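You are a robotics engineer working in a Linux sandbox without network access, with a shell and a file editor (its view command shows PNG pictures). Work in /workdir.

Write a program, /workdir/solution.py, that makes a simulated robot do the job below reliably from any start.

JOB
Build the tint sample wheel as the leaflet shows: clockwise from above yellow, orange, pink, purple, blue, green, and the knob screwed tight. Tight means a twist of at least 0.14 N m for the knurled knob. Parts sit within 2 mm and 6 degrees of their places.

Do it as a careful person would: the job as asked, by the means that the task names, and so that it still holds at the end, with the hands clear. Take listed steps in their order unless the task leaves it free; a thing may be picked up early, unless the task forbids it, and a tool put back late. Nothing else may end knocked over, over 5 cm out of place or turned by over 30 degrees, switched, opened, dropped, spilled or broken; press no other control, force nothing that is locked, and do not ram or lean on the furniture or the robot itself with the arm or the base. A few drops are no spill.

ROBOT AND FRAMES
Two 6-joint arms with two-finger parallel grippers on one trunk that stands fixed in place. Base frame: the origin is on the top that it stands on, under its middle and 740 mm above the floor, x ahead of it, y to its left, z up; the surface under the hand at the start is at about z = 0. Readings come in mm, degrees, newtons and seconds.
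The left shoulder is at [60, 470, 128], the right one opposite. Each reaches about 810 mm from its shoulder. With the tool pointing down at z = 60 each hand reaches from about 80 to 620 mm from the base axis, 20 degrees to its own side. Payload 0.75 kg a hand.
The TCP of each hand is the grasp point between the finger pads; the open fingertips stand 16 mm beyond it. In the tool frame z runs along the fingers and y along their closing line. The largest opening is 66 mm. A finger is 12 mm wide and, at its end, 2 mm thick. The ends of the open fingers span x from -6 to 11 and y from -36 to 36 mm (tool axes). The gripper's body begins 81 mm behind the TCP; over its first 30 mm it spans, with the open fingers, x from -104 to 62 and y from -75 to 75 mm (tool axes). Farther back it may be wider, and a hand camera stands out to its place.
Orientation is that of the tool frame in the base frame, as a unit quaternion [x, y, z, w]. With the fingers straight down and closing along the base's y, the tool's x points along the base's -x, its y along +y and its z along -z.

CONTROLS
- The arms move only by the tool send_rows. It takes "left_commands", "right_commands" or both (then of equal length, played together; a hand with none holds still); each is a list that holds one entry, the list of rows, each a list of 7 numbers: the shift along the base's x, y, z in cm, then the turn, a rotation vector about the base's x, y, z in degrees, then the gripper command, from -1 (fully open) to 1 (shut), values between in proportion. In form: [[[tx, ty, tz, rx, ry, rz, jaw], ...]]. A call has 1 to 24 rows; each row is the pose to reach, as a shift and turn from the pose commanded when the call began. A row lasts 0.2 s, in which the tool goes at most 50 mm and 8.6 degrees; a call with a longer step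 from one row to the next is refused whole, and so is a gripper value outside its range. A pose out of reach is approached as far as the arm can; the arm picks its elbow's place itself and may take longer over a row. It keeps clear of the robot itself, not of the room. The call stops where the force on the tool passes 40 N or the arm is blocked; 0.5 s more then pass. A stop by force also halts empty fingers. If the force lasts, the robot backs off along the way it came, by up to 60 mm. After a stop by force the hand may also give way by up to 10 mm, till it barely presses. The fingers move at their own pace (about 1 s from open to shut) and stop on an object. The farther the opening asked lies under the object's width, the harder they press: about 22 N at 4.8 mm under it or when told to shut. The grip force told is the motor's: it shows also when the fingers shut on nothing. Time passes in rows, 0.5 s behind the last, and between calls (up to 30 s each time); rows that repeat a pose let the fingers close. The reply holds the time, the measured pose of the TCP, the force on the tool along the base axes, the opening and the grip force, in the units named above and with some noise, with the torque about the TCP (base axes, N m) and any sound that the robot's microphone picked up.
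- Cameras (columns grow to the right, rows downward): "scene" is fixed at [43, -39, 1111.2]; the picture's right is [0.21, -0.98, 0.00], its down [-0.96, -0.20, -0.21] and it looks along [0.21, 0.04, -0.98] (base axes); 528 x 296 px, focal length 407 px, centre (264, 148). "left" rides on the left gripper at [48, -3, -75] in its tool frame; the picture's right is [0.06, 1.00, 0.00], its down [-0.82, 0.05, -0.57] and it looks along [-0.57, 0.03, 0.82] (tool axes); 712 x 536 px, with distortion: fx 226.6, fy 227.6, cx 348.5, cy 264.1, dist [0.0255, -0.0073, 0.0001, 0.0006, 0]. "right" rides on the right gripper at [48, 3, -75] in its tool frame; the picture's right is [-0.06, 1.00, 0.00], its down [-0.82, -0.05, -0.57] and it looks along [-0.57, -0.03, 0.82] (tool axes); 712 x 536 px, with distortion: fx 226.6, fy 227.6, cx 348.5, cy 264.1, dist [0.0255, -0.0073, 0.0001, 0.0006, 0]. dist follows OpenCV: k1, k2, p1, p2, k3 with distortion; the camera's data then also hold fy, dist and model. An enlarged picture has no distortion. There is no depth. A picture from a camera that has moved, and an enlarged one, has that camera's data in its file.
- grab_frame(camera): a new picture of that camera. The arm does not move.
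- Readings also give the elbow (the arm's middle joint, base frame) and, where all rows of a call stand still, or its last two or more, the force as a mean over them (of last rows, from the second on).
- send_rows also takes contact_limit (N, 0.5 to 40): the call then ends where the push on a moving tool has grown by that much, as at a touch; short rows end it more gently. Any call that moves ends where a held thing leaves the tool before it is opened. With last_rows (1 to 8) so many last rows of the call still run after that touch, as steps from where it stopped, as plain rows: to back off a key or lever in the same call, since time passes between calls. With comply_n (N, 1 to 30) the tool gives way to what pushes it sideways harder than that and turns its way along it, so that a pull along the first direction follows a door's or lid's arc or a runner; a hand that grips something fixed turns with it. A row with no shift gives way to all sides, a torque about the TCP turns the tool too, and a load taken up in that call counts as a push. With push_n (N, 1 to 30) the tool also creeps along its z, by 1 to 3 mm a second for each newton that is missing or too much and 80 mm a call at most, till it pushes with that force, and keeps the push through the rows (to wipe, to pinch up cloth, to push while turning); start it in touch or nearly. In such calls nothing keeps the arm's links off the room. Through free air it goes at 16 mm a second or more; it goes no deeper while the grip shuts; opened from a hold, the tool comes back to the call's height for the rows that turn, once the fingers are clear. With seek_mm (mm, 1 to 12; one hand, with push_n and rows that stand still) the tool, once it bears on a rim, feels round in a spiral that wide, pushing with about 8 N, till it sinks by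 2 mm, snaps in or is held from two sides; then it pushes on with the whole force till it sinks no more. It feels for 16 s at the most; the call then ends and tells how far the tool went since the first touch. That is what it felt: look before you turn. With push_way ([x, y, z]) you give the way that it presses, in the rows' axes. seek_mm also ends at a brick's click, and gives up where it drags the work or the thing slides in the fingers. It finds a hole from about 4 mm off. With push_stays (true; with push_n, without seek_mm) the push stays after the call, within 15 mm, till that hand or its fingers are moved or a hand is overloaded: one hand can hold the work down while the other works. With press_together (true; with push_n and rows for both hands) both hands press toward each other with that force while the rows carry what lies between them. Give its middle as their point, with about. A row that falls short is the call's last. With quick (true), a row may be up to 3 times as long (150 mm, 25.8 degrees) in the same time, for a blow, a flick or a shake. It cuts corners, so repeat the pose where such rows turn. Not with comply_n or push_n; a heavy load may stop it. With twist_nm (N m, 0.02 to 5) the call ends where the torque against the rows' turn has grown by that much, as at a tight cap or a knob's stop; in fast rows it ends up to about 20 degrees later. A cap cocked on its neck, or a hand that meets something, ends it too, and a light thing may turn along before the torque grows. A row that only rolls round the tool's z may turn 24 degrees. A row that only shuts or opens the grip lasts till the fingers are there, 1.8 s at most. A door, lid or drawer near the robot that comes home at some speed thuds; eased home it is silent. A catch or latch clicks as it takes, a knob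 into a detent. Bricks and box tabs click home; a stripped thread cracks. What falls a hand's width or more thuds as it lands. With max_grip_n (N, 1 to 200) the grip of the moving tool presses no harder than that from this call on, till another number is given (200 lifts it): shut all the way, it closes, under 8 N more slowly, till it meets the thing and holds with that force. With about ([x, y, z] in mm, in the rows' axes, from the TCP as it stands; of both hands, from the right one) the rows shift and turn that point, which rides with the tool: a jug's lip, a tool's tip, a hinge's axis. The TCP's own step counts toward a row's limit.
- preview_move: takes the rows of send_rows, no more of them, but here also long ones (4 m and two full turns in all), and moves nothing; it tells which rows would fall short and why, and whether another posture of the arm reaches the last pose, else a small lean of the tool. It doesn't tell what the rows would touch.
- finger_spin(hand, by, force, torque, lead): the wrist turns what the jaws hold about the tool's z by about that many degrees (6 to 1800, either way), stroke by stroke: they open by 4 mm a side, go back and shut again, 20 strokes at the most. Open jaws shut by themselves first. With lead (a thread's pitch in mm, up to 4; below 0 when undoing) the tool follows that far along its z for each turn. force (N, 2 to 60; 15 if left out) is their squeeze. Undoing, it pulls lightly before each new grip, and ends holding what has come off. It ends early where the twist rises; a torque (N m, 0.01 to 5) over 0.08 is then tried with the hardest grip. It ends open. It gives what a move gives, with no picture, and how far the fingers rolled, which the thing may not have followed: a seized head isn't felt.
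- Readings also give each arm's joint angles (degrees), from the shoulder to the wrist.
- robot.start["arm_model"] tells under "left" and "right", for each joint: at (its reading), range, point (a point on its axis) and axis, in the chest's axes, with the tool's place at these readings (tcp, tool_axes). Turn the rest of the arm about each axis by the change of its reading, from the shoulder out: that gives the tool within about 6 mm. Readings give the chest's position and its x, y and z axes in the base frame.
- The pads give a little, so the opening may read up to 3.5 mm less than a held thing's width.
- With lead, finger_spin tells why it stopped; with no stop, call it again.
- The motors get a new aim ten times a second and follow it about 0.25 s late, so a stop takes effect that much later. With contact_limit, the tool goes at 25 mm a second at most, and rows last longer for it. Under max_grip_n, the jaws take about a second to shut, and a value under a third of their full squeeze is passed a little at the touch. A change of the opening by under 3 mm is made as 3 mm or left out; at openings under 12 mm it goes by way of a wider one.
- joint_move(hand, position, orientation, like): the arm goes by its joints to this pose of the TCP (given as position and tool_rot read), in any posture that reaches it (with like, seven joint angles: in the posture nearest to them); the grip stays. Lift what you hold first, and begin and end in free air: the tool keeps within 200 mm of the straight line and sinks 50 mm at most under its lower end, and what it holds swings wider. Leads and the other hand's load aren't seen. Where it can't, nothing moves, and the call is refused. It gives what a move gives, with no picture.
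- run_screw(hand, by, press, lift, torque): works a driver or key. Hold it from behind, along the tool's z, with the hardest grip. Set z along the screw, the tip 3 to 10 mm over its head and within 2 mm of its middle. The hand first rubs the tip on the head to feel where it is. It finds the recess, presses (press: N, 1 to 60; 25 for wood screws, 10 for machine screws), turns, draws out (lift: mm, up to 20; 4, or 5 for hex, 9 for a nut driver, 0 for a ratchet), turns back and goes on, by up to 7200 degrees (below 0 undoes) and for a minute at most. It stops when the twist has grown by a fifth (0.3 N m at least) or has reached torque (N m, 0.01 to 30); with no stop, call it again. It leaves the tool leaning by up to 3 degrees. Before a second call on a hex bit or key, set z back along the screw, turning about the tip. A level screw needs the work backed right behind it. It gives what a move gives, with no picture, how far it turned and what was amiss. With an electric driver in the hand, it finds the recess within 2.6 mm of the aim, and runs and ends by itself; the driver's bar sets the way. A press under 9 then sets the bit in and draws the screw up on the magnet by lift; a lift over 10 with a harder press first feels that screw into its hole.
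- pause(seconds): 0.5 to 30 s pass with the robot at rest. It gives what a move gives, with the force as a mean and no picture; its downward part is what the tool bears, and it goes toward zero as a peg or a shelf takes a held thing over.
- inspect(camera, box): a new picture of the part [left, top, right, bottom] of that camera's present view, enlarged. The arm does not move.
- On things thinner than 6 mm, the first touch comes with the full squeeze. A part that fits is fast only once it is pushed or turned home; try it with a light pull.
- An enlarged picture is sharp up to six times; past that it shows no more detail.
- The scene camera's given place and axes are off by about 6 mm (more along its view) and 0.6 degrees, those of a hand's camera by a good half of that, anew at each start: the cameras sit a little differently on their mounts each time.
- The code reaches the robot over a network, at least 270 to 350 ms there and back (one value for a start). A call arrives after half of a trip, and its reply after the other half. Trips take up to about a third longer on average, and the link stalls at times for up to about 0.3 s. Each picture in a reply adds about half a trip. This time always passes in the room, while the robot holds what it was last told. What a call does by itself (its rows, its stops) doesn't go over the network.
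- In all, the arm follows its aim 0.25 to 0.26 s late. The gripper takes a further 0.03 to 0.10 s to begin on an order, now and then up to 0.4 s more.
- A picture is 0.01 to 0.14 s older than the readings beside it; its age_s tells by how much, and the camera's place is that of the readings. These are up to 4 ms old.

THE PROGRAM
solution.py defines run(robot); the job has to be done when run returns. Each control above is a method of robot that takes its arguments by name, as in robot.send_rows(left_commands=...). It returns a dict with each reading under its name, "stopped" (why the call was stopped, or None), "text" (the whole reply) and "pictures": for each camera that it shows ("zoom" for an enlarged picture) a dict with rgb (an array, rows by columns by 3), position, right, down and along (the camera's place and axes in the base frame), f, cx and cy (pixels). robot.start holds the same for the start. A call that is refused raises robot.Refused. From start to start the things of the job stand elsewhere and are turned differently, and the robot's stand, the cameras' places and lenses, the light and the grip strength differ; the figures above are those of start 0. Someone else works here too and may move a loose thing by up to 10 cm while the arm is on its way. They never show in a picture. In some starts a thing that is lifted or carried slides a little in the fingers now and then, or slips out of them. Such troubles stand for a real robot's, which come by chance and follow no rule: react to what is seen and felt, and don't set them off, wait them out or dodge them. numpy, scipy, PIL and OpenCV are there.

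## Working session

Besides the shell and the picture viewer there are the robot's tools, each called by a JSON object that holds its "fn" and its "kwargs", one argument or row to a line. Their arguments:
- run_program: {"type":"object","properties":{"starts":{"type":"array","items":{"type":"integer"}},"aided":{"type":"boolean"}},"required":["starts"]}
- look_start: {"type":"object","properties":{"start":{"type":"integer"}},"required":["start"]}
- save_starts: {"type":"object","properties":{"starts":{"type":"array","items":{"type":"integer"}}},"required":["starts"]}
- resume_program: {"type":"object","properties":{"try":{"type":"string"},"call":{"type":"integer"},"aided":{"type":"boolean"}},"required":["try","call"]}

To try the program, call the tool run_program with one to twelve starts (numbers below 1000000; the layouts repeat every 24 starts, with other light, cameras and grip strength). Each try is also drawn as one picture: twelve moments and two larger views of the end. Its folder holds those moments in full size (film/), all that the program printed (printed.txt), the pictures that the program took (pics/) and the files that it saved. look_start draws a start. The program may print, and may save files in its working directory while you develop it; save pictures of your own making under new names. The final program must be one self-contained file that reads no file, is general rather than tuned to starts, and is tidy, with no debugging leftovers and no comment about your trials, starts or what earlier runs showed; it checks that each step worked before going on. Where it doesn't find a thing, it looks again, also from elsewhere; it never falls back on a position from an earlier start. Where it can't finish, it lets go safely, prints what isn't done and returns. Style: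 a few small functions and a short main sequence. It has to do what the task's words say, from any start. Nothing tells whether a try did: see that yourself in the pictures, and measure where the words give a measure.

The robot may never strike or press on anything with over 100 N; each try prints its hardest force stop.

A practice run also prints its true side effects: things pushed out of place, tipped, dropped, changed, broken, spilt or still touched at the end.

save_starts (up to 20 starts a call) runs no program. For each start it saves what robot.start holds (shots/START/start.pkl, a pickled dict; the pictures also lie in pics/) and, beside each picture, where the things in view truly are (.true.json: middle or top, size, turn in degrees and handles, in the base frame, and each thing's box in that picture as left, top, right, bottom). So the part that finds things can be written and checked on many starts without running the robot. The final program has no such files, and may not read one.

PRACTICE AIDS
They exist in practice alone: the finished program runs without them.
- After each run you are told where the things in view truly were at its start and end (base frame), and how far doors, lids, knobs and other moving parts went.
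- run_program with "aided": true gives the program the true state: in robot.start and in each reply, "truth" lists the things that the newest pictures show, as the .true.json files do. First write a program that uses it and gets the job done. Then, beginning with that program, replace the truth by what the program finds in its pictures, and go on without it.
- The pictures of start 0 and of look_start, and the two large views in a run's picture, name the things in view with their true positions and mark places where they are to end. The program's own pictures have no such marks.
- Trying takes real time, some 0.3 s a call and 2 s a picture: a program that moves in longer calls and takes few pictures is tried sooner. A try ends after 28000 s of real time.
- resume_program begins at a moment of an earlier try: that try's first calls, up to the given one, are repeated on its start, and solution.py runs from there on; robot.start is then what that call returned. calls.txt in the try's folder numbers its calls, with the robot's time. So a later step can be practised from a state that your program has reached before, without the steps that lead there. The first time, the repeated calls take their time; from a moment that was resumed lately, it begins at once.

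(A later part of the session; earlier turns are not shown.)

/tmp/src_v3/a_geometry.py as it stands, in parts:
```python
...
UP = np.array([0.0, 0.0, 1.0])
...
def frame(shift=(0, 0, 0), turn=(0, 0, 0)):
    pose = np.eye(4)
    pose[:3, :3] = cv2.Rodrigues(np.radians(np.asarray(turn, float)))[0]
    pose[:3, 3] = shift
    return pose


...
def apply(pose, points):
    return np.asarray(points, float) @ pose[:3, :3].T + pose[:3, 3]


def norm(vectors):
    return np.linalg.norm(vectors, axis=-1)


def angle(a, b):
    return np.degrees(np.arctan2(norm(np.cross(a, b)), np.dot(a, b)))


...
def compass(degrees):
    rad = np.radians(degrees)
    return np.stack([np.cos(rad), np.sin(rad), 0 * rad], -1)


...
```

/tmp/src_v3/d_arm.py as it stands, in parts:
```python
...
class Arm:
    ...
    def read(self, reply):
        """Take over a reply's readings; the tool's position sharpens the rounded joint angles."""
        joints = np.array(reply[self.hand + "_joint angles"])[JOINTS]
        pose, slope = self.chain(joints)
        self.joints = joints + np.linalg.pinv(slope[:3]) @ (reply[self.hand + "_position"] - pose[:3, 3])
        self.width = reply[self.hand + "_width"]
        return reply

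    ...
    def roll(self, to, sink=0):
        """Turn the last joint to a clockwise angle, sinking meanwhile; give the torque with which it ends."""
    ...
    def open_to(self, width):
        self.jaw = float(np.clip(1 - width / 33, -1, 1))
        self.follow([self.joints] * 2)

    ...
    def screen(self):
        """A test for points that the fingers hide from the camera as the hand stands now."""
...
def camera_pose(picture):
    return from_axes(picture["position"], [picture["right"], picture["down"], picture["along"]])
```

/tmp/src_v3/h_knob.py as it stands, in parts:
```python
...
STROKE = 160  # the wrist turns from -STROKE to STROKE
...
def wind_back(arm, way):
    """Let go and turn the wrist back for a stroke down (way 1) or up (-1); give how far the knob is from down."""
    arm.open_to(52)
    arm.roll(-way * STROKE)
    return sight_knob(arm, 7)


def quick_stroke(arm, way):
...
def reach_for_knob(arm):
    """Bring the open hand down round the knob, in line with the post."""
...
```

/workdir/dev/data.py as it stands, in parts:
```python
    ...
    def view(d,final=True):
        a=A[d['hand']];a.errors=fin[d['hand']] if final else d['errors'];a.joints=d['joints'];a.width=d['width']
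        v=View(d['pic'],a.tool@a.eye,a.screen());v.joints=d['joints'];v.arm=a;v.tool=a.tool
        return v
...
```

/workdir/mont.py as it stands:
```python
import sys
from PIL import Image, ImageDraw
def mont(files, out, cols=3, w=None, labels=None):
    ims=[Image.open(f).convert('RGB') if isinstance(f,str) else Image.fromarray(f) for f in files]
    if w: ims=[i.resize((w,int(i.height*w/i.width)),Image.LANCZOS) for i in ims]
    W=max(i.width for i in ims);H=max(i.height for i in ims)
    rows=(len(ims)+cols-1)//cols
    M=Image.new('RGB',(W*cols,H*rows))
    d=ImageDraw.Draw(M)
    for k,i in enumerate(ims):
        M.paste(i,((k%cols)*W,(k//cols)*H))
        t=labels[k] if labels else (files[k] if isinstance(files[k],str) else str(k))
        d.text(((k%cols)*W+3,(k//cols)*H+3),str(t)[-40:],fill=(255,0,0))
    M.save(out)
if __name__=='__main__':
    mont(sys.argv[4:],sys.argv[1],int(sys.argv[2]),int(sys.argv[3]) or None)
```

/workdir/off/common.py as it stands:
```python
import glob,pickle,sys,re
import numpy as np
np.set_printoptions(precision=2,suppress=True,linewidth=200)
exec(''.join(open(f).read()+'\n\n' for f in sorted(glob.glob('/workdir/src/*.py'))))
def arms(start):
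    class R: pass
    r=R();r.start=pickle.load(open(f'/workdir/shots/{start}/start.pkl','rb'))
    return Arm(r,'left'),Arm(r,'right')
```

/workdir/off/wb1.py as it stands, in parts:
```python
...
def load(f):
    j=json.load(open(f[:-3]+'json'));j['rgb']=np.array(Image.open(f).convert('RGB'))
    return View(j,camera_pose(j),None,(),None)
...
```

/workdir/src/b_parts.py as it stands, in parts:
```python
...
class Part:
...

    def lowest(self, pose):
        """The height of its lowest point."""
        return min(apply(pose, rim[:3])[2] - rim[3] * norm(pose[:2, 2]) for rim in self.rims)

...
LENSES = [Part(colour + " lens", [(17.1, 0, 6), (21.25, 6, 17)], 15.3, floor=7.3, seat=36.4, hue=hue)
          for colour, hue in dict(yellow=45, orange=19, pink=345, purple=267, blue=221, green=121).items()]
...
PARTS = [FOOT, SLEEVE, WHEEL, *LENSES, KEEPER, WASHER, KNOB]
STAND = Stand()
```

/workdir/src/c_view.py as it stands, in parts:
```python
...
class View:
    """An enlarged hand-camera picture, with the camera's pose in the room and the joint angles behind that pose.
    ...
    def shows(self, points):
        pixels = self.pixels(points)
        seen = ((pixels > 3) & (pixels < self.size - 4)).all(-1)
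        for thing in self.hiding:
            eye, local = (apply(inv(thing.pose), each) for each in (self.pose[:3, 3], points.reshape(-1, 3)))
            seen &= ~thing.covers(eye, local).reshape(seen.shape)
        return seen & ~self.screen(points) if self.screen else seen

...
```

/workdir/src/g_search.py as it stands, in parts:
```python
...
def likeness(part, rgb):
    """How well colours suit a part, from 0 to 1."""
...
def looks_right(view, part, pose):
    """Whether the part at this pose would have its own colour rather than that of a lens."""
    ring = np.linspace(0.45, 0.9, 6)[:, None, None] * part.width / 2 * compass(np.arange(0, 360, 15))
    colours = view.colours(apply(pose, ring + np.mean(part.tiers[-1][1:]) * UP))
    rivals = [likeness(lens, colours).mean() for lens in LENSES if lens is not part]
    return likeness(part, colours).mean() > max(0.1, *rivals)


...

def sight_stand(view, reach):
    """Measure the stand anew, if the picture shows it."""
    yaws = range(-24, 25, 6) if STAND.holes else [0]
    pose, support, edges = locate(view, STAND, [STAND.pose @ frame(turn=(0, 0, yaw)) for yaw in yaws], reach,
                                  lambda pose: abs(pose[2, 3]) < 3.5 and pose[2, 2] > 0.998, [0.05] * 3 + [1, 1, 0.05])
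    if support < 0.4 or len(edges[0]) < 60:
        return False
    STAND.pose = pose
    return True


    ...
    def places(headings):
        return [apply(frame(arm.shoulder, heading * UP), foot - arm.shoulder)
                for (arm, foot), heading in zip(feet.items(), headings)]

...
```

View /workdir/runs/053_start83/film.png

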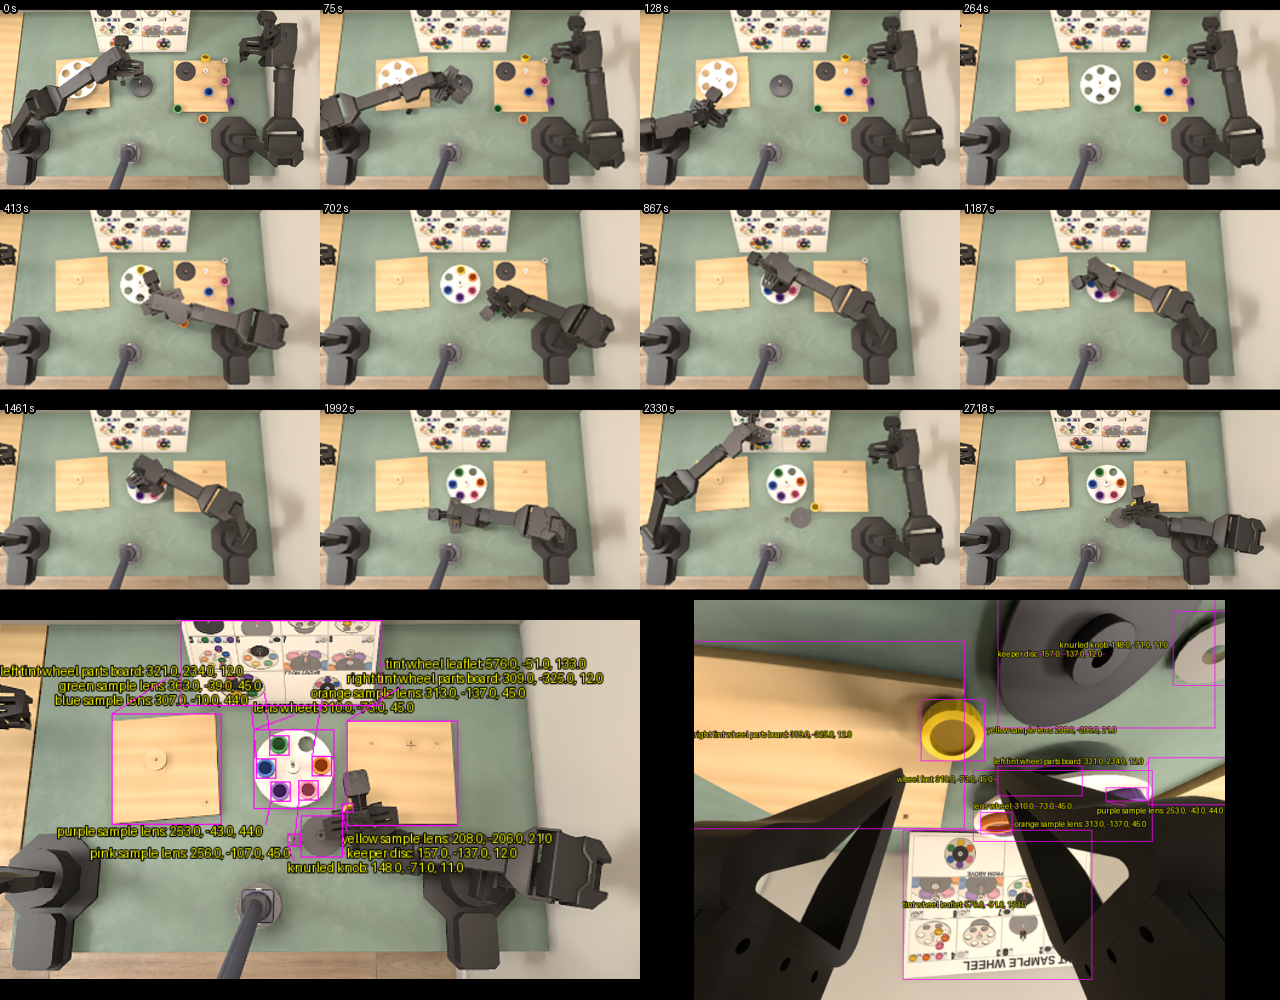

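View /tmp/m1.png

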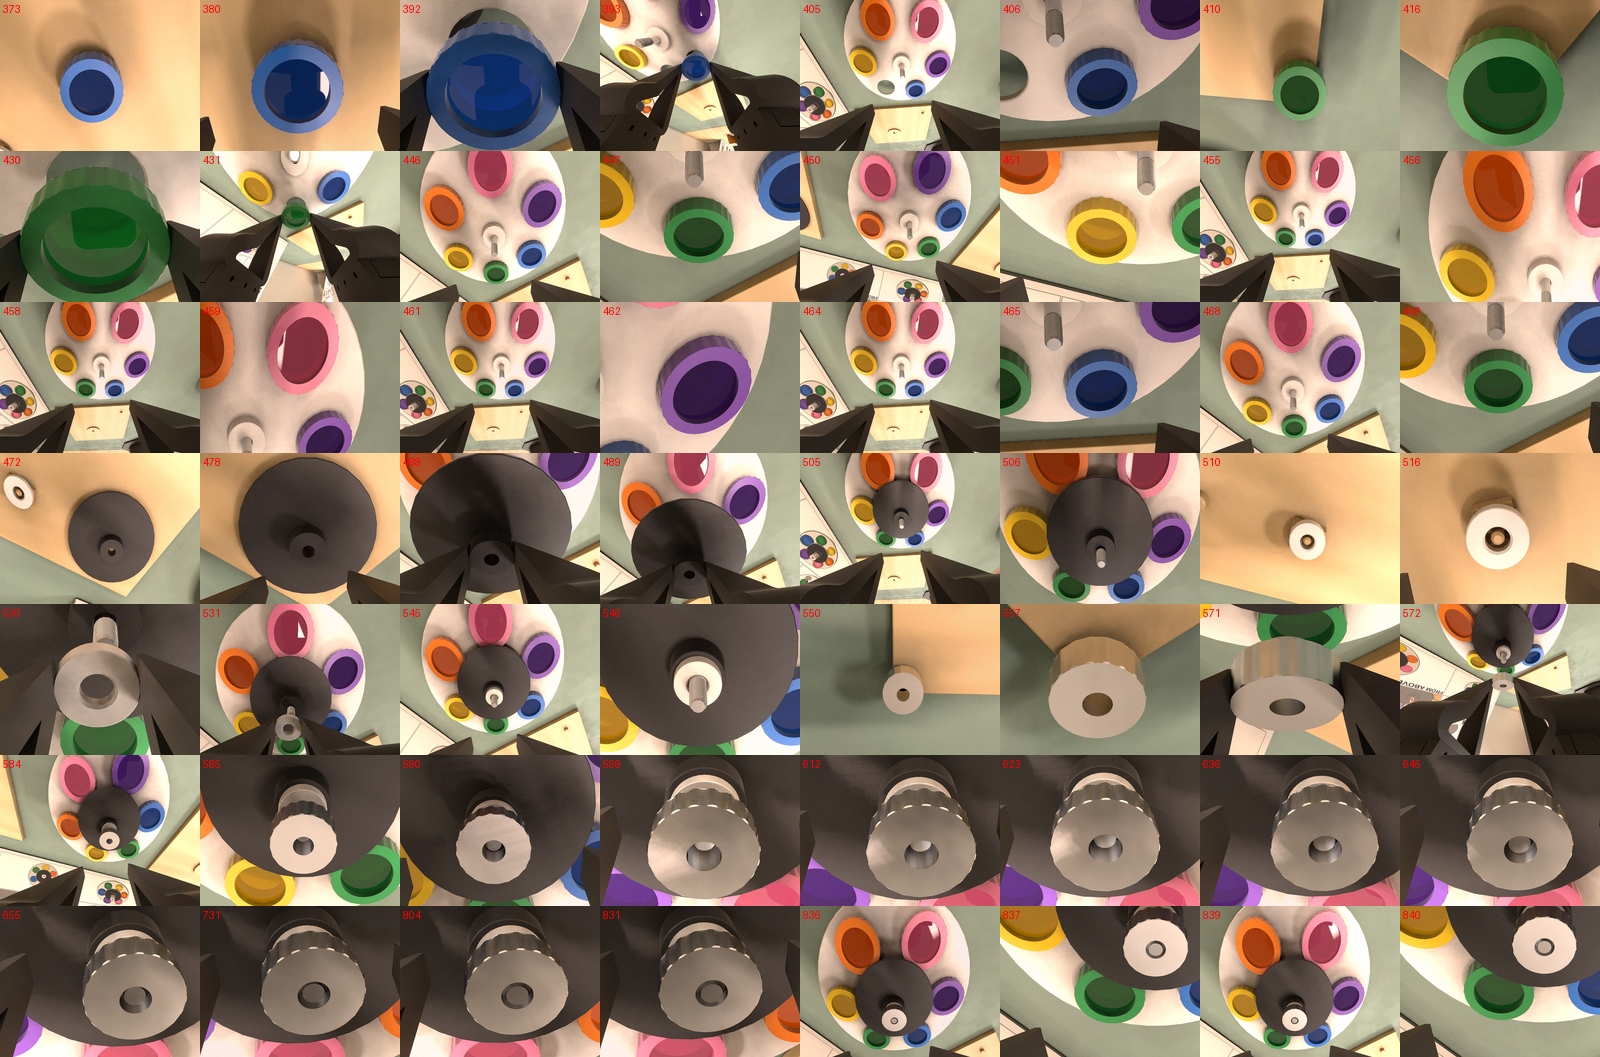

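```bash
cd /workdir && python3 - <<'E'
import glob,json,re
from mont import mont
ns=[584,599,612,623,636,645,655,731,804,831,836,844,865,881,902,911,927,936,946,955]
mont([f'runs/053_start83/pics/{n}_zoom.png' for n in ns],'/tmp/m.png',5,320,labels=ns)
for n in ns:
    j=json.load(open(f'runs/053_start83/pics/{n}_zoom.json'));print(n,j['position'],j['along'],j['cx'],j['cy'],j['f'])
E
grep -n inspect runs/053_start83/calls.txt | sed -n '108,128p' | tr '\n' ';'; echo; grep -h -B1 -A12 "> feeling_stroke" runs/044*/log.txt | cut -c1-420 | grep -v open_to | tail -22; cat dev/resume.py
```

```text
584 [219.1, -78.1, 239.0] [0.7876, 0.3512, -0.5063] 388.8 469.3 409.6
599 [340.4, -6.1, 172.3] [-0.3666, -0.3975, -0.8412] 424.3 395.3 1244.3
612 [340.2, -5.5, 174.7] [-0.3741, -0.3965, -0.8384] 408.7 413.6 1263.0
623 [342.1, -6.8, 176.3] [-0.3588, -0.4129, -0.8371] 412.9 400.0 1293.5
636 [341.8, -9.4, 171.2] [-0.3606, -0.4226, -0.8315] 450.4 390.6 1225.3
645 [342.7, -10.6, 170.7] [-0.355, -0.4341, -0.8279] 428.6 387.9 1225.3
655 [343.7, -14.2, 168.4] [-0.3467, -0.4537, -0.821] 456.0 374.7 1198.7
731 [343.4, -16.7, 166.6] [-0.3442, -0.4786, -0.8078] 408.5 374.7 1198.0
804 [344.2, -19.3, 165.8] [-0.3393, -0.4916, -0.802] 442.1 371.3 1189.9
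831 [341.6, -19.8, 162.4] [-0.3385, -0.4996, -0.7974] 394.1 358.1 1155.7
836 [260.4, -145.9, 239.4] [0.4758, 0.6671, -0.5733] 337.0 608.3 529.3
844 [285.0, -106.3, 211.3] [0.357, 0.462, -0.8118] 358.8 565.3 1206.2
865 [319.4, -16.2, 164.6] [-0.0555, -0.5942, -0.8024] 358.5 364.2 1078.3
881 [318.7, -17.7, 164.7] [-0.0621, -0.6037, -0.7948] 377.1 376.8 1064.6
902 [318.9, -15.8, 169.0] [-0.0675, -0.5909, -0.8039] 366.0 374.6 1115.6
911 [319.7, -14.6, 172.9] [-0.0655, -0.5898, -0.8049] 368.9 383.7 1155.7
927 [319.0, -16.3, 171.1] [-0.0686, -0.6001, -0.797] 371.1 403.4 1131.3
936 [318.5, -17.3, 170.8] [-0.0669, -0.6019, -0.7957] 388.0 402.5 1123.4
946 [319.0, -15.9, 175.1] [-0.0757, -0.5971, -0.7985] 371.4 412.3 1163.3
955 [318.9, -16.4, 173.9] [-0.0802, -0.5958, -0.7991] 366.4 407.3 1164.1
502:502 915.6 s inspect;516:516 939.0 s inspect;517:517 939.7 s inspect;529:529 957.4 s inspect;530:530 959.3 s inspect;534:534 965.5 s inspect;543:543 978.4 s inspect;556:556 1001.0 s inspect;566:566 1019.6 s inspect;579:579 1042.6 s inspect;588:588 1059.9 s inspect;597:597 1076.9 s inspect;672:672 1159.2 s inspect;744:744 1237.8 s inspect;770:770 1267.7 s inspect;775:775 1280.7 s inspect;776:776 1282.7 s inspect;778:778 1283.6 s inspect;779:779 1285.6 s inspect;783:783 1290.7 s inspect;793:793 1305.2 s inspect;
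[629] < sight_knob 1.02
[629] > feeling_stroke right
[641]    centre [-0.25  0.52 -0.04]
[698]    roll 160 tcp [333.48 -25.51  92.51] tilt [-0. -0.] [0.06, 0.06, 0.07, 0.04, 0.06, 0.08, 0.03, 0.06, 0.12, 0.14, 0.1, 0.08, 0.16, 0.1, 0.08, 0.14, 0.13, 0.17, 0.09, 0.06, 0.11, 0.09, 0.13, 0.11, 0.09, 0.05, 0.08, 0.1, 0.09, 0.06, 0.12, 0.1, 0.06, 0.1, 0.08, 0.12, 0.09, 0.1, 0.09, 0.06, 0.07, 0.07, 0.08, 0.11, 0.12, 0.11, 0.07, 0.06, 0.07, 0.09, 0.08, 0.03, 0.05, 0.11, 0.12, 0.09, 0.11, 0.07, 0.07, 0.13, 0.07,
[698] < feeling_stroke 0.09
[701]    roll -160 tcp [333.81 -23.83  92.71] tilt [-0.    0.01] [-0.05]
[701] > sight_knob right 7
[702]    locate knurled knob sup 0.96 n 82 <[333.56 -24.54  74.76] z[-0.   -0.01  1.  ]> d [ 0.18  0.23 -3.74  0.69 -0.17 -0.  ]
[702] < sight_knob 0.16
[702] > feeling_stroke right
[715]    centre [ 0.04  0.33 -0.67]
[723] < feeling_stroke 0.26
[725]    roll -160 tcp [333.27 -25.62  91.85] tilt [-0.01 -0.  ] [0.04, 0.08, 0.08, 0.08, 0.03, 0.05, 0.09, 0.06, 0.23, 0.28, 0.27, 0.25, 0.28, 0.33, 0.37, -0.06]
[725] > sight_knob right 7
[726]    locate knurled knob sup 0.98 n 83 <[333.13 -25.02  74.46] z[0.01 0.   1.  ]> d [-0.43 -0.48 -4.04 -0.2   0.52 -0.  ]
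[726] < sight_knob -0.14
[727] > is_seated right yellow lens
[731]    locate STAND sup 0.61 n 706 <[332.43 -25.48  -0.78] z[0.   0.01 1.  ]> d [-0.7  -0.46 -0.46 -0.07 -0.11 -0.85]
[732]    locate yellow lens sup 0.98 n 108 <[396.81 -23.4   35.57] z[-0.  0.  1.]> d [ 0.4  -0.47  0.01  0.31 -0.23  0.  ]
[732] < is_seated True
def restore(robot,start,state):
    s0=pickle.load(open(f'/workdir/shots/{start}/start.pkl','rb'))
    st=pickle.load(open(state,'rb'))
    class R: pass
    r=R();r.start=s0
    arms=[]
    for h in('left','right'):
        a=Arm(r,h);vars(a).update(st['arms'][h]);a.robot=robot;a.held=None;arms.append(a)
    by={p.name:p for p in PARTS}
    for n,p in st['poses'].items(): by[n].pose=p
    STAND.pose,STAND.home=st['stand'][:2];STAND.places={by[n]:v for n,v in st['stand'][2].items()}
    return arms
def truth():
    log('  TRUTH',[(n.split()[-1],np.round(t['centre'],1).tolist(),t.get('yaw')) for n,t in TRUTH.items() if any(w in n for w in('foot','lens wheel','knob','stand'))])
def run(robot):
    try: _k(Spy(robot))
    except Exception: log(traceback.format_exc());print(traceback.format_exc()[-600:])
```

View /tmp/m.png

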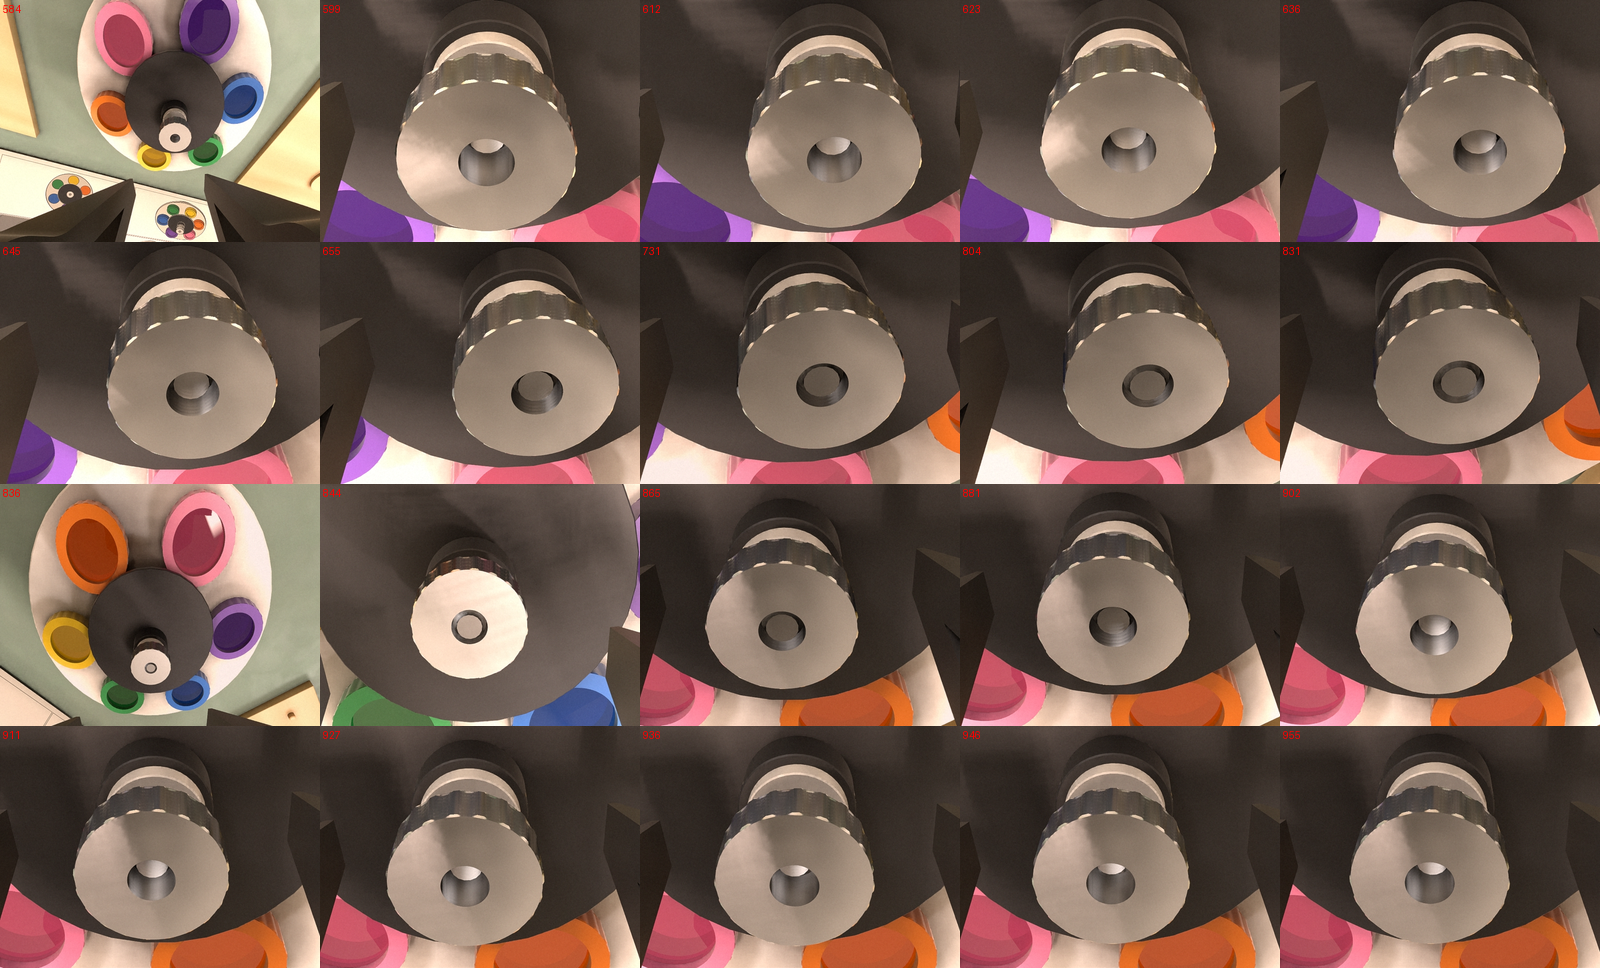

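```bash
cd /workdir && cat > off/creep.py <<'E'
import glob,re,json,numpy as np
np.set_printoptions(precision=1,suppress=True,linewidth=220)
exec(open('/workdir/off/common.py').read())
np.set_printoptions(precision=1,suppress=True,linewidth=220)
# from the pictures' camera data alone: the hand's drift over the strokes
for d in sorted(glob.glob('runs/04[279]_*')+glob.glob('runs/05[1-9]_*')):
    n=int(d.split('start')[1]);L,R=arms(n%24);rows=[]
    for f in sorted(glob.glob(d+'/pics/*_zoom.json'),key=lambda f:int(re.findall(r'(\d+)_zoom',f)[0])):
        j=json.load(open(f));t=camera_pose(j)@inv(R.mount)
        if j['f']>1000 and 75<t[2,3]<112 and t[2,2]<-0.97 and abs(t[1,3]+45)<60 and j['along'][0]<-0.1: rows.append(t)
    if not rows: print(d,'-');continue
    p=np.array([apply(t,[0,0,8]) for t in rows]);z=np.array([t[:2,2] for t in rows])
    print(d[5:],len(rows),'step',norm(np.diff(p[:,:2],axis=0)),'net',(p[-1]-p[0])[:2],'tilt',np.degrees(norm(z-z[0])))
E
python3 off/creep.py
```

```text
042_start12 9 step [0.2 4.1 1.6 1.9 2.2 1.7 1.2 2.9] net [-5.7  4.9] tilt [0.  0.5 1.1 1.2 1.1 1.7 2.1 2.5 2.2]
042_start13 9 step [64.1  4.1  4.   1.2  1.6  2.8  1.4  2.7] net [ 41.  -38.9] tilt [0.  1.2 0.8 1.5 1.3 1.1 1.6 1.9 2.4]
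042_start14 8 step [1.1 1.9 1.8 1.8 1.2 1.6 1.8] net [-1.6  2. ] tilt [0.  0.3 0.6 0.6 1.1 1.  0.8 0.8]
runs/042_start15 -
042_start16 8 step [2.  2.8 0.5 2.6 3.3 3.1 1.6] net [-2.   5.5] tilt [0.  0.6 1.  1.3 1.8 2.1 1.5 1.8]
042_start17 9 step [2.5 3.6 3.1 0.8 0.9 0.9 1.2 0.8] net [0.9 2.3] tilt [0.  0.5 0.7 0.5 0.8 0.3 0.2 0.2 0.3]
047_start18 8 step [6.7 2.2 3.6 3.9 2.5 1.4 4.2] net [-3.1 13.3] tilt [0.  1.5 1.8 2.  3.  2.8 3.4 3.9]
047_start19 9 step [3.2 2.7 1.5 2.7 2.1 0.5 0.9 1.9] net [ 1.1 -2.5] tilt [0.  0.4 0.4 0.5 1.2 0.9 1.  0.9 1.2]
047_start20 9 step [0.5 1.2 0.5 1.2 1.5 2.6 2.3 0.8] net [0.8 1.2] tilt [0.  0.5 0.8 0.7 0.6 0.4 0.7 0.7 0.6]
047_start21 9 step [1.5 0.5 0.5 1.7 3.8 2.  0.6 1.1] net [-0.4  0.7] tilt [0.  0.3 0.4 0.4 0.4 0.8 0.8 0.9 0.9]
047_start22 9 step [3.6 3.6 0.7 1.  1.9 0.4 1.3 0.3] net [ 1.5 -1. ] tilt [0.  0.8 0.4 0.3 0.8 1.1 1.  0.8 0.8]
047_start23 9 step [3.4 0.7 1.2 0.4 4.4 6.  2.1 2.9] net [-0.7  4.6] tilt [0.  1.2 1.3 1.8 1.9 1.8 1.7 1.4 2.1]
049_start36 9 step [0.6 2.4 1.1 0.9 1.  0.4 1.  1.1] net [-1.6 -5.7] tilt [0.  0.2 0.3 0.5 0.7 1.  1.2 1.3 1.3]
049_start37 9 step [2.3 4.7 6.2 1.8 0.9 2.2 3.  2.1] net [-1.9  4.3] tilt [0.  0.3 0.8 0.9 0.2 0.5 0.9 1.  1.3]
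049_start38 8 step [1.6 1.3 1.9 0.9 0.6 0.9 1.8] net [-0.2 -2.4] tilt [0.  0.7 0.3 0.4 0.9 0.7 0.7 1.1]
049_start39 9 step [4.7 2.  0.4 2.8 2.2 2.2 1.6 2.7] net [-0.9 -1.1] tilt [0.  1.2 1.2 1.  0.3 0.2 0.5 0.8 0.5]
049_start40 9 step [1.8 4.6 3.  1.6 4.  3.3 0.7 1.8] net [-4.3  9.4] tilt [0.  0.5 1.2 1.  1.3 1.9 2.3 2.2 2.6]
049_start41 8 step [3.6 3.5 1.7 3.  1.8 0.4 1.8] net [ 1.3 -0.3] tilt [0.  0.7 0.2 0.7 0.7 0.4 0.3 0.8]
051_start42 10 step [4.6 0.9 1.7 2.7 1.9 3.1 5.7 2.6 1.1] net [ 1.8 -0.9] tilt [0.  1.3 1.2 1.  0.9 1.2 1.8 0.8 1.4 1.3]
051_start43 8 step [2.2 0.7 1.8 1.2 0.2 1.  1.6] net [ 2.9 -0.7] tilt [0.  0.4 0.1 0.1 0.2 0.1 0.5 0.6]
051_start44 9 step [2.2 3.2 1.6 2.7 1.7 2.3 2.  1. ] net [-0.8 -4.6] tilt [0.  0.1 0.6 0.4 0.7 0.5 1.1 1.6 1.7]
051_start45 8 step [2.2 0.7 0.9 0.8 4.7 5.4 1. ] net [0.3 3.6] tilt [0.  0.7 0.5 0.6 0.7 1.2 1.1 1.2]
051_start46 9 step [2.2 1.8 1.  1.7 0.8 0.8 2.5 2.1] net [-2.8 -0.4] tilt [0.  0.9 0.5 0.6 1.1 1.  1.3 1.7 1.4]
051_start47 8 step [1.5 1.2 1.2 1.  1.5 2.8 2.6] net [ 1.3 -1. ] tilt [0.  0.5 0.3 0.4 0.2 0.1 1.1 0.5]
052_start72 9 step [1.5 1.3 1.3 0.7 1.8 1.9 0.4 0.6] net [ 0.9 -0.1] tilt [0.  0.4 0.3 0.3 0.6 0.6 1.  0.8 0.8]
052_start73 9 step [3.7 0.6 2.1 3.3 1.1 0.3 1.6 1.3] net [4.  0.6] tilt [0.  0.7 0.8 1.  0.4 0.3 0.6 0.7 0.9]
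052_start74 8 step [3.6 1.1 1.  1.4 2.7 1.7 1.2] net [0.9 3.4] tilt [0.  0.9 1.1 0.8 1.1 0.6 1.1 0.8]
052_start75 8 step [0.5 2.2 0.7 0.6 4.1 0.8 1. ] net [-2.1  0.9] tilt [0.  0.3 1.  0.9 1.1 1.1 1.3 1.1]
052_start76 9 step [2.6 3.5 3.9 1.4 1.9 0.2 2.3 2. ] net [0.2 9.5] tilt [0.  0.2 0.6 1.  1.1 1.3 1.4 2.1 2.2]
052_start77 8 step [1.8 0.8 1.3 0.6 1.  0.7 1.3] net [0.1 2.4] tilt [0.  0.2 0.4 0.1 0.3 0.5 0.5 0.2]
053_start78 8 step [1.5 0.9 0.6 1.  0.5 0.2 0.9] net [-0.   1.5] tilt [0.  0.2 0.3 0.1 0.3 0.2 0.3 0.4]
053_start79 8 step [3.5 1.2 3.4 1.4 1.5 4.1 0.3] net [-5.1 12. ] tilt [0.  0.7 1.2 1.5 2.1 2.1 3.2 3.3]
053_start80 8 step [0.7 0.3 0.8 0.1 1.3 0.9 3.6] net [1.4 1. ] tilt [0.  0.2 0.3 0.5 0.4 0.1 0.3 0.4]
053_start81 8 step [2.7 2.8 1.8 1.9 2.2 1.7 1.8] net [-4.9  3.7] tilt [0.  0.4 0.8 1.  1.4 1.6 2.3 2.1]
053_start82 8 step [2.5 2.9 1.3 0.3 1.4 1.1 0.5] net [-1.3 -0.5] tilt [0.  0.2 0.9 0.9 0.7 0.9 1.4 1.2]
053_start83 9 step [1.1 4.5 3.6 2.8 5.8 5.  4.1 2.8] net [  4. -24.] tilt [0.  0.4 1.2 1.8 2.7 4.  5.6 6.5 7. ]
```

```bash
cd /workdir && for f in runs/041_start5[5-8]/log.txt runs/035_start53/log.txt; do echo $f; sed -n '/> screw_down/,/> is_seated/p' $f | grep -E "roll -?160|locate knurled|centre" | cut -c1-125 | head -24; done 2>/dev/null | head -110
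```

```text
runs/041_start55/log.txt
[966]    locate knurled knob sup 0.96 n 80 <[309.81 -48.1   82.68] z[-0.  0.  1.]> d [ 0.7  -0.78  4.18 -0.25 -0.16 -0.  ]
[974]    roll -160 tcp [309.17 -48.83  97.15] tilt [ 0.01 -0.01] [-0.06]
[975]    locate knurled knob sup 0.94 n 80 <[309.58 -47.29  82.41] z[-0.   -0.01  1.  ]> d [-0.23  0.81  3.91  0.64 -0.21 -0.
[983]    centre [ 0.65 -0.33 -0.57]
[986]    roll 160 tcp [309.87 -45.93  99.31] tilt [ 0.01 -0.01] [0.08]
[989]    roll -160 tcp [310.17 -46.32  99.63] tilt [ 0.02 -0.01] [-0.09]
[990]    locate knurled knob sup 0.93 n 79 <[309.35 -47.11  81.17] z[-0.   -0.01  1.  ]> d [-0.22  0.19  2.67  0.76 -0.04 -0.
[991]    centre [ 0.33 -0.09 -0.43]
[994]    roll 160 tcp [310.05 -49.34  97.84] tilt [ 0.01 -0.02] [0.13]
[997]    roll -160 tcp [307.86 -50.24  95.26] tilt [ 0.   -0.02] [-0.06]
[998]    locate knurled knob sup 0.95 n 82 <[310.08 -49.15  80.22] z[-0.   -0.01  1.  ]> d [ 0.73 -2.05  1.72  0.58 -0.14 -0.
[1004]    centre [ 0.3   0.16 -0.16]
[1007]    roll 160 tcp [311.35 -53.96  96.62] tilt [-0.   -0.04] [0.12]
[1010]    roll -160 tcp [308.77 -50.95  95.98] tilt [ 0.   -0.03] [-0.08]
[1011]    locate knurled knob sup 0.99 n 85 <[311.99 -53.01  79.19] z[-0.01 -0.01  1.  ]> d [ 1.91 -3.86  0.69  0.54 -0.49 -0
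[1013]    centre [-0.19 -0.05 -0.22]
[1016]    roll 160 tcp [311.58 -51.94  97.14] tilt [ 0.01 -0.04] [0.08]
[1019]    roll -160 tcp [311.68 -51.94  97.54] tilt [ 0.01 -0.04] [-0.07]
[1020]    locate knurled knob sup 0.95 n 82 <[311.84 -53.07  78.2 ] z[ 0.   -0.01  1.  ]> d [-0.15 -0.06 -0.3   0.79  0.05 -0
[1023]    centre [-0.14 -0.17  0.68]
[1026]    roll 160 tcp [311.67 -52.95  94.15] tilt [ 0.02 -0.04] [0.11]
[1029]    roll -160 tcp [311.68 -54.55  92.78] tilt [ 0.02 -0.05] [-0.07]
[1030]    locate knurled knob sup 0.95 n 80 <[311.73 -53.4   76.85] z[-0.   -0.01  1.  ]> d [-0.1  -0.32 -1.65  0.47 -0.14 -0
[1037]    centre [-0.29 -0.1  -0.08]
runs/041_start56/log.txt
[812]    locate knurled knob sup 0.92 n 79 <[354.64 -45.64  82.35] z[0.   0.01 1.  ]> d [ 0.25  0.54  3.85 -0.49  0.19 -0.  ]
[820]    roll -160 tcp [354.42 -46.72  97.52] tilt [ 0.01 -0.01] [-0.08]
[821]    locate knurled knob sup 0.94 n 81 <[354.   -45.46  81.65] z[-0.  0.  1.]> d [-0.63  0.18  3.15 -0.15 -0.06  0.  ]
[825]    centre [ 0.1  -0.41 -0.32]
[828]    roll 160 tcp [354.53 -45.83  98.74] tilt [ 0.   -0.01] [0.13]
[831]    roll -160 tcp [354.83 -44.64  98.72] tilt [ 0.01 -0.01] [-0.03]
[832]    locate knurled knob sup 0.97 n 85 <[354.37 -45.09  80.88] z[-0.01 -0.01  1.  ]> d [ 0.37  0.38  2.38  0.49 -0.41 -0.
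[837]    centre [ 0.08 -0.37 -0.64]
[840]    roll 160 tcp [355.9  -49.4   97.14] tilt [-0.   -0.02] [0.1]
[843]    roll -160 tcp [354.61 -46.81  96.94] tilt [ 0.   -0.02] [-0.08]
[844]    locate knurled knob sup 0.95 n 83 <[355.6  -48.8   79.31] z[0.01 0.   1.  ]> d [ 1.23 -3.72  0.81 -0.11  0.41  0.  ]
[851]    centre [0.35 0.24 0.23]
[854]    roll 160 tcp [356.23 -47.31  96.32] tilt [ 0.02 -0.02] [0.08]
[857]    roll -160 tcp [355.92 -47.81  95.43] tilt [ 0.02 -0.03] [-0.09]
[858]    locate knurled knob sup 0.92 n 77 <[355.74 -48.72  78.88] z[-0.01 -0.    1.  ]> d [ 0.14  0.08  0.38  0.21 -0.43  0.
[870]    centre [ 0.28  0.33 -1.74]
[873]    roll 160 tcp [356.   -48.38  93.22] tilt [ 0.01 -0.03] [0.09]
[876]    roll -160 tcp [355.49 -48.57  92.33] tilt [ 0.01 -0.03] [-0.05]
[877]    locate knurled knob sup 0.95 n 83 <[355.41 -49.03  77.61] z[-0.01 -0.    1.  ]> d [-0.32 -0.31 -0.89  0.03 -0.32  0.
[887]    centre [0.06 0.08 0.24]
[890]    roll 160 tcp [355.79 -48.89  94.84] tilt [ 0.01 -0.03] [0.1]
[893]    roll -160 tcp [355.11 -47.6   95.65] tilt [ 0.01 -0.03] [-0.06]
[894]    locate knurled knob sup 0.98 n 86 <[355.6  -48.82  76.35] z[-0.01 -0.    1.  ]> d [ 0.19  0.21 -2.15  0.01 -0.45  0.
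[905]    centre [0.28 0.19 0.5 ]
runs/041_start57/log.txt
[1377]    locate knurled knob sup 0.93 n 80 <[367.8  -47.72  81.98] z[ 0. -0.  1.]> d [-0.33  1.32  3.48  0.19  0.1   0.  ]
[1386]    roll -160 tcp [368.47 -48.6   96.98] tilt [-0.01  0.  ] [-0.08]
[1387]    locate knurled knob sup 0.95 n 84 <[367.73 -48.01  82.27] z[ 0. -0.  1.]> d [-0.07 -0.29  3.77  0.23  0.13 -0.  ]
[1392]    centre [ 0.56 -0.15 -0.81]
[1395]    roll 160 tcp [368.08 -48.92  98.54] tilt [-0.01 -0.  ] [0.15]
[1398]    roll -160 tcp [368.78 -48.22  98.77] tilt [-0.01  0.  ] [-0.11]
[1399]    locate knurled knob sup 0.94 n 83 <[367.52 -47.6   80.99] z[-0.   -0.01  1.  ]> d [-0.21  0.42  2.49  0.56 -0.23  0
[1401]    centre [ 0.5   0.1  -0.04]
[1404]    roll 160 tcp [368.78 -46.62  97.99] tilt [-0.01  0.01] [0.09]
[1407]    roll -160 tcp [368.47 -48.01  95.47] tilt [-0.01  0.01] [-0.08]
[1408]    locate knurled knob sup 0.98 n 81 <[367.46 -47.49  80.15] z[-0. -0.  1.]> d [-0.05  0.11  1.65  0.13 -0.23  0.  ]
[1412]    centre [ 0.02 -0.27 -1.22]
[1415]    roll 160 tcp [367.87 -48.83  95.7 ] tilt [-0.02  0.  ] [0.14]
[1418]    roll -160 tcp [366.96 -49.32  92.47] tilt [-0.02  0.  ] [-0.09]
[1419]    locate knurled knob sup 0.97 n 85 <[367.6  -47.78  78.94] z[-0.01 -0.01  1.  ]> d [ 0.14 -0.3   0.44  0.45 -0.35  0
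[1421]    centre [0.18 0.06 1.75]
[1424]    roll 160 tcp [368.29 -47.76  98.58] tilt [-0.02  0.01] [0.14]
[1427]    roll -160 tcp [368.58 -45.86  98.92] tilt [-0.02  0.01] [-0.08]
[1428]    locate knurled knob sup 0.98 n 85 <[367.36 -47.36  77.64] z[-0.   -0.01  1.  ]> d [-0.24  0.42 -0.86  0.45 -0.13  0
[1429]    centre [ 0.06 -0.24 -0.36]
[1432]    roll 160 tcp [367.86 -48.73  93.17] tilt [-0.02  0.  ] [0.1]
[1435]    roll -160 tcp [367.46 -49.22  91.97] tilt [-0.02 -0.  ] [-0.08]
[1436]    locate knurled knob sup 0.98 n 84 <[367.37 -47.79  76.6 ] z[-0.   -0.01  1.  ]> d [ 0.01 -0.42 -1.9   0.5  -0.07 -0
[1448]    centre [ 0.36  0.19 -0.4 ]
runs/041_start58/log.txt
[836]    locate knurled knob sup 0.91 n 79 <[355.96 -44.2   82.47] z[-0.  0.  1.]> d [ 0.4   0.3   3.97 -0.02 -0.22 -0.  ]
[843]    roll -160 tcp [354.97 -44.53  99.3 ] tilt [ 0.   -0.01] [-0.02]
[844]    locate knurled knob sup 0.96 n 81 <[355.98 -43.58  82.47] z[-0.01 -0.01  1.  ]> d [ 0.02  0.62  3.97  0.42 -0.63 -0.
[845]    centre [-0.34  0.2  -1.17]
[848]    roll 160 tcp [355.38 -42.63  98.21] tilt [ 0.   -0.01] [0.11]
[851]    roll -160 tcp [356.78 -41.93  97.9 ] tilt [ 0.01 -0.  ] [-0.02]
[852]    locate knurled knob sup 0.91 n 80 <[355.86 -43.53  81.25] z[0.01 0.   1.  ]> d [-0.12  0.05  2.75 -0.09  0.7  -0.  ]
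[860]    centre [ 0.25 -0.62  0.24]
[863]    roll 160 tcp [355.88 -44.74  97.78] tilt [ 0.01 -0.02] [0.13]
[866]    roll -160 tcp [354.98 -46.23  95.78] tilt [ 0.   -0.02] [-0.1]
[867]    locate knurled knob sup 0.93 n 80 <[356.52 -44.77  80.26] z[-0.01 -0.01  1.  ]> d [ 0.66 -1.24  1.76  0.46 -0.61 -0.
[872]    centre [ 0.37  0.29 -0.09]
[875]    roll 160 tcp [355.98 -44.04  96.26] tilt [ 0.01 -0.02] [0.08]
[878]    roll -160 tcp [356.48 -44.44  97.36] tilt [ 0.02 -0.02] [-0.03]
[879]    locate knurled knob sup 0.99 n 86 <[356.42 -44.62  78.85] z[-0.   -0.01  1.  ]> d [-0.09  0.15  0.35  0.58 -0.14 -0.
[879]    centre [0.2  0.12 0.51]
[882]    roll 160 tcp [355.98 -43.74  95.77] tilt [ 0.01 -0.02] [0.06]
[885]    roll -160 tcp [356.78 -44.54  94.65] tilt [ 0.02 -0.02] [-0.01]
[886]    locate knurled knob sup 0.96 n 82 <[356.31 -44.81  77.98] z[ 0.01 -0.01  1.  ]> d [-0.11 -0.19 -0.52  0.53  0.42 -0.
[889]    centre [-0.3   0.1   0.19]
[892]    roll 160 tcp [355.68 -44.45  94.75] tilt [ 0.02 -0.02] [0.12]
[895]    roll -160 tcp [356.58 -44.94  94.04] tilt [ 0.02 -0.02] [-0.04]
[896]    locate knurled knob sup 0.97 n 87 <[356.31 -45.08  76.7 ] z[-0.01 -0.    1.  ]> d [-0.   -0.27 -1.8   0.14 -0.32  0.
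[904]    centre [-0.68 -0.01  1.16]
runs/035_start53/log.txt
[1112]    locate knurled knob sup 0.86 n 73 <[366.42 -49.67  82.78] z[-0.  0.  1.]> d [-0.04  0.07  4.28 -0.24 -0.24 -0.  ]
[1121]    roll -160 tcp [365.36 -50.9   99.17] tilt [ 0.   -0.01] [-0.08]
[1122]    locate knurled knob sup 0.94 n 82 <[366.71 -48.83  82.11] z[0.01 0.01 1.  ]> d [ 0.29  0.84  3.61 -0.3   0.55 -0.  
[1126]    centre [-0.57 -0.04 -0.01]
[1129]    roll 160 tcp [365.86 -48.47  98.62] tilt [ 0.01 -0.01] [0.12]
[1132]    roll -160 tcp [366.35 -48.97  98.03] tilt [ 0.02 -0.01] [-0.06]
[1133]    locate knurled knob sup 0.93 n 78 <[366.46 -48.75  81.13] z[0.02 0.01 1.  ]> d [-0.25  0.08  2.63 -0.48  0.88 -0.  
[1137]    centre [-0.56 -0.28 -0.51]
[1140]    roll 160 tcp [365.96 -48.06  99.43] tilt [ 0.02 -0.01] [0.08]
```

```bash
cd /workdir && cp -r src /tmp/src_v4 && python3 - <<'E'
def sub(f,a,b):
    s=open(f).read(); assert s.count(a)==1,(f,a,s.count(a)); open(f,'w').write(s.replace(a,b))
sub('src/b_parts.py','''    def lowest(self, pose):
''','''    def patch(self, pose):
        """Points at which its colour shows."""
        ring = np.multiply.outer(np.linspace(0.45, 0.9, 6) * self.width / 2, compass(np.arange(0, 360, 15)))
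        return apply(pose, ring + np.mean(self.tiers[-1][1:]) * UP)

    def lowest(self, pose):
''')
sub('src/g_search.py','''    ring = np.linspace(0.45, 0.9, 6)[:, None, None] * part.width / 2 * compass(np.arange(0, 360, 15))
    colours = view.colours(apply(pose, ring + np.mean(part.tiers[-1][1:]) * UP))
''','''    colours = view.colours(part.patch(pose))
''')
sub('src/g_search.py','''def sight_stand(view, reach):
    """Measure the stand anew, if the picture shows it."""
    yaws = range(-24, 25, 6) if STAND.holes else [0]
''','''def colour_match(view, pose):
    """How well the fitted lenses show their colours if the stand has this pose."""
    patches = {lens: lens.patch(pose @ frame(STAND.places[lens])) for lens in LENSES if lens in STAND.places}
    return sum((likeness(lens, view.colours(patch)) * view.shows(patch)).mean() for lens, patch in patches.items())


def sight_stand(view, reach):
    """Measure the stand anew, if the picture shows it. Only the colours tell a turn from hole to hole."""
    yaws = range(-30, 30, 6) if STAND.holes else [0]
''')
sub('src/g_search.py','''    STAND.pose = pose
    return True
''','''    turns = [pose @ frame(turn=(0, 0, yaw)) for yaw in range(0, 360, 60)]
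    STAND.pose = max(turns, key=lambda turn: colour_match(view, turn) + 0.5 * (turn is turns[0]))
    return True
''')
sub('src/h_knob.py','''    arm.open_to(52)
    arm.roll(-way * STROKE)
''','''    arm.open_to(52)
    if angle(arm.tool[:3, 2], -UP) > 2:  # a tilted hand would walk the foot along
        reach_for_knob(arm)
    arm.roll(-way * STROKE)
''')
E
cat > off/six.py <<'E'
exec(open('/workdir/off/common.py').read())
import os
W=pickle.load(open('/tmp/white.pkl','rb'));BY={p.name:p for p in PARTS};L,R=arms(15);res={}
class H: pass
for d,(r,l) in W.items():
    if not os.path.exists(d+'/d.pkl'): continue
    for e in pickle.load(open(d+'/d.pkl','rb')):
        if e['part']=='STAND' and e['out'] is not None:
            STAND.places={BY[n]:v for n,v in e['stand'][1].items()};k=sum(p in STAND.places for p in LENSES)
            if not k: continue
            hid=[]
            for n,p in e['hiding']: BY[n].pose=p;hid.append(BY[n])
            class A(Arm):
                tool=e['tool'];eye=inv(e['tool'])@e['cam'];width=e['width']
                def __init__(s): pass
            v=View(dict(rgb=cv2.imdecode(e['jpg'],1),f=e['f'],cx=e['c'][0]+.5,cy=e['c'][1]+.5),e['cam'],A().screen(),hid,None,r/r.mean())
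            s=[colour_match(v,e['out']@frame(turn=(0,0,y))) for y in range(0,360,60)]
            res.setdefault((k,e['tag']),[]).append((s[0]-max(s[1:]),s[0],max(s[1:]),d[5:],e['n']))
for k in sorted(res):
    a=np.array([x[:3] for x in res[k]]);print(k,len(a),'margin min/5%/med',np.percentile(a[:,0],[0,5,50]).round(2),'other max',a[:,2].max().round(2),min(res[k])[3:])
E
python3 off/six.py
```

```text
(1, 'find_stand') 9 margin min/5%/med [0.78 0.8  0.96] other max 0.2 ('028_start26', 337)
(1, 'insert') 24 margin min/5%/med [0.03 0.07 0.64] other max 0.1 ('027_start35', 203)
(1, 'is_seated') 23 margin min/5%/med [0.87 0.89 0.96] other max 0.11 ('027_start3', 167)
(2, 'find_stand') 10 margin min/5%/med [1.2  1.38 1.69] other max 0.37 ('035_start51', 421)
(2, 'insert') 23 margin min/5%/med [-0.01  0.02  0.77] other max 0.34 ('035_start53', 559)
(2, 'is_seated') 23 margin min/5%/med [1.39 1.47 1.71] other max 0.26 ('027_start30', 244)
(3, 'find_stand') 12 margin min/5%/med [2.15 2.2  2.45] other max 0.28 ('035_start51', 498)
(3, 'insert') 24 margin min/5%/med [0.66 0.69 1.46] other max 0.46 ('041_start56', 344)
(3, 'is_seated') 24 margin min/5%/med [2.05 2.16 2.38] other max 0.27 ('035_start51', 457)
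(4, 'find_stand') 15 margin min/5%/med [2.36 2.41 2.91] other max 0.41 ('035_start51', 646)
(4, 'insert') 23 margin min/5%/med [0.52 0.58 1.19] other max 0.28 ('027_start30', 396)
(4, 'is_seated') 25 margin min/5%/med [2.48 2.61 3.01] other max 0.28 ('035_start51', 620)
(5, 'find_stand') 8 margin min/5%/med [3.62 3.68 3.91] other max 0.24 ('035_start24', 433)
(5, 'insert') 22 margin min/5%/med [1.34 1.46 1.86] other max 0.29 ('041_start57', 924)
(5, 'is_seated') 22 margin min/5%/med [3.47 3.53 3.96] other max 0.31 ('027_start30', 408)
(6, 'find_stand') 23 margin min/5%/med [3.26 3.42 4.11] other max 0.29 ('035_start24', 591)
(6, 'insert') 68 margin min/5%/med [1.1  1.39 2.34] other max 0.22 ('034_start48', 438)
(6, 'is_seated') 253 margin min/5%/med [3.34 3.65 4.24] other max 0.32 ('028_start26', 756)
```

{"fn": "save_starts", "kwargs": {
  "starts": [83]
}}

```text
shots/83: start.pkl, pics/000_scene.true.json, pics/000_right.true.json, pics/000_left.true.json
```

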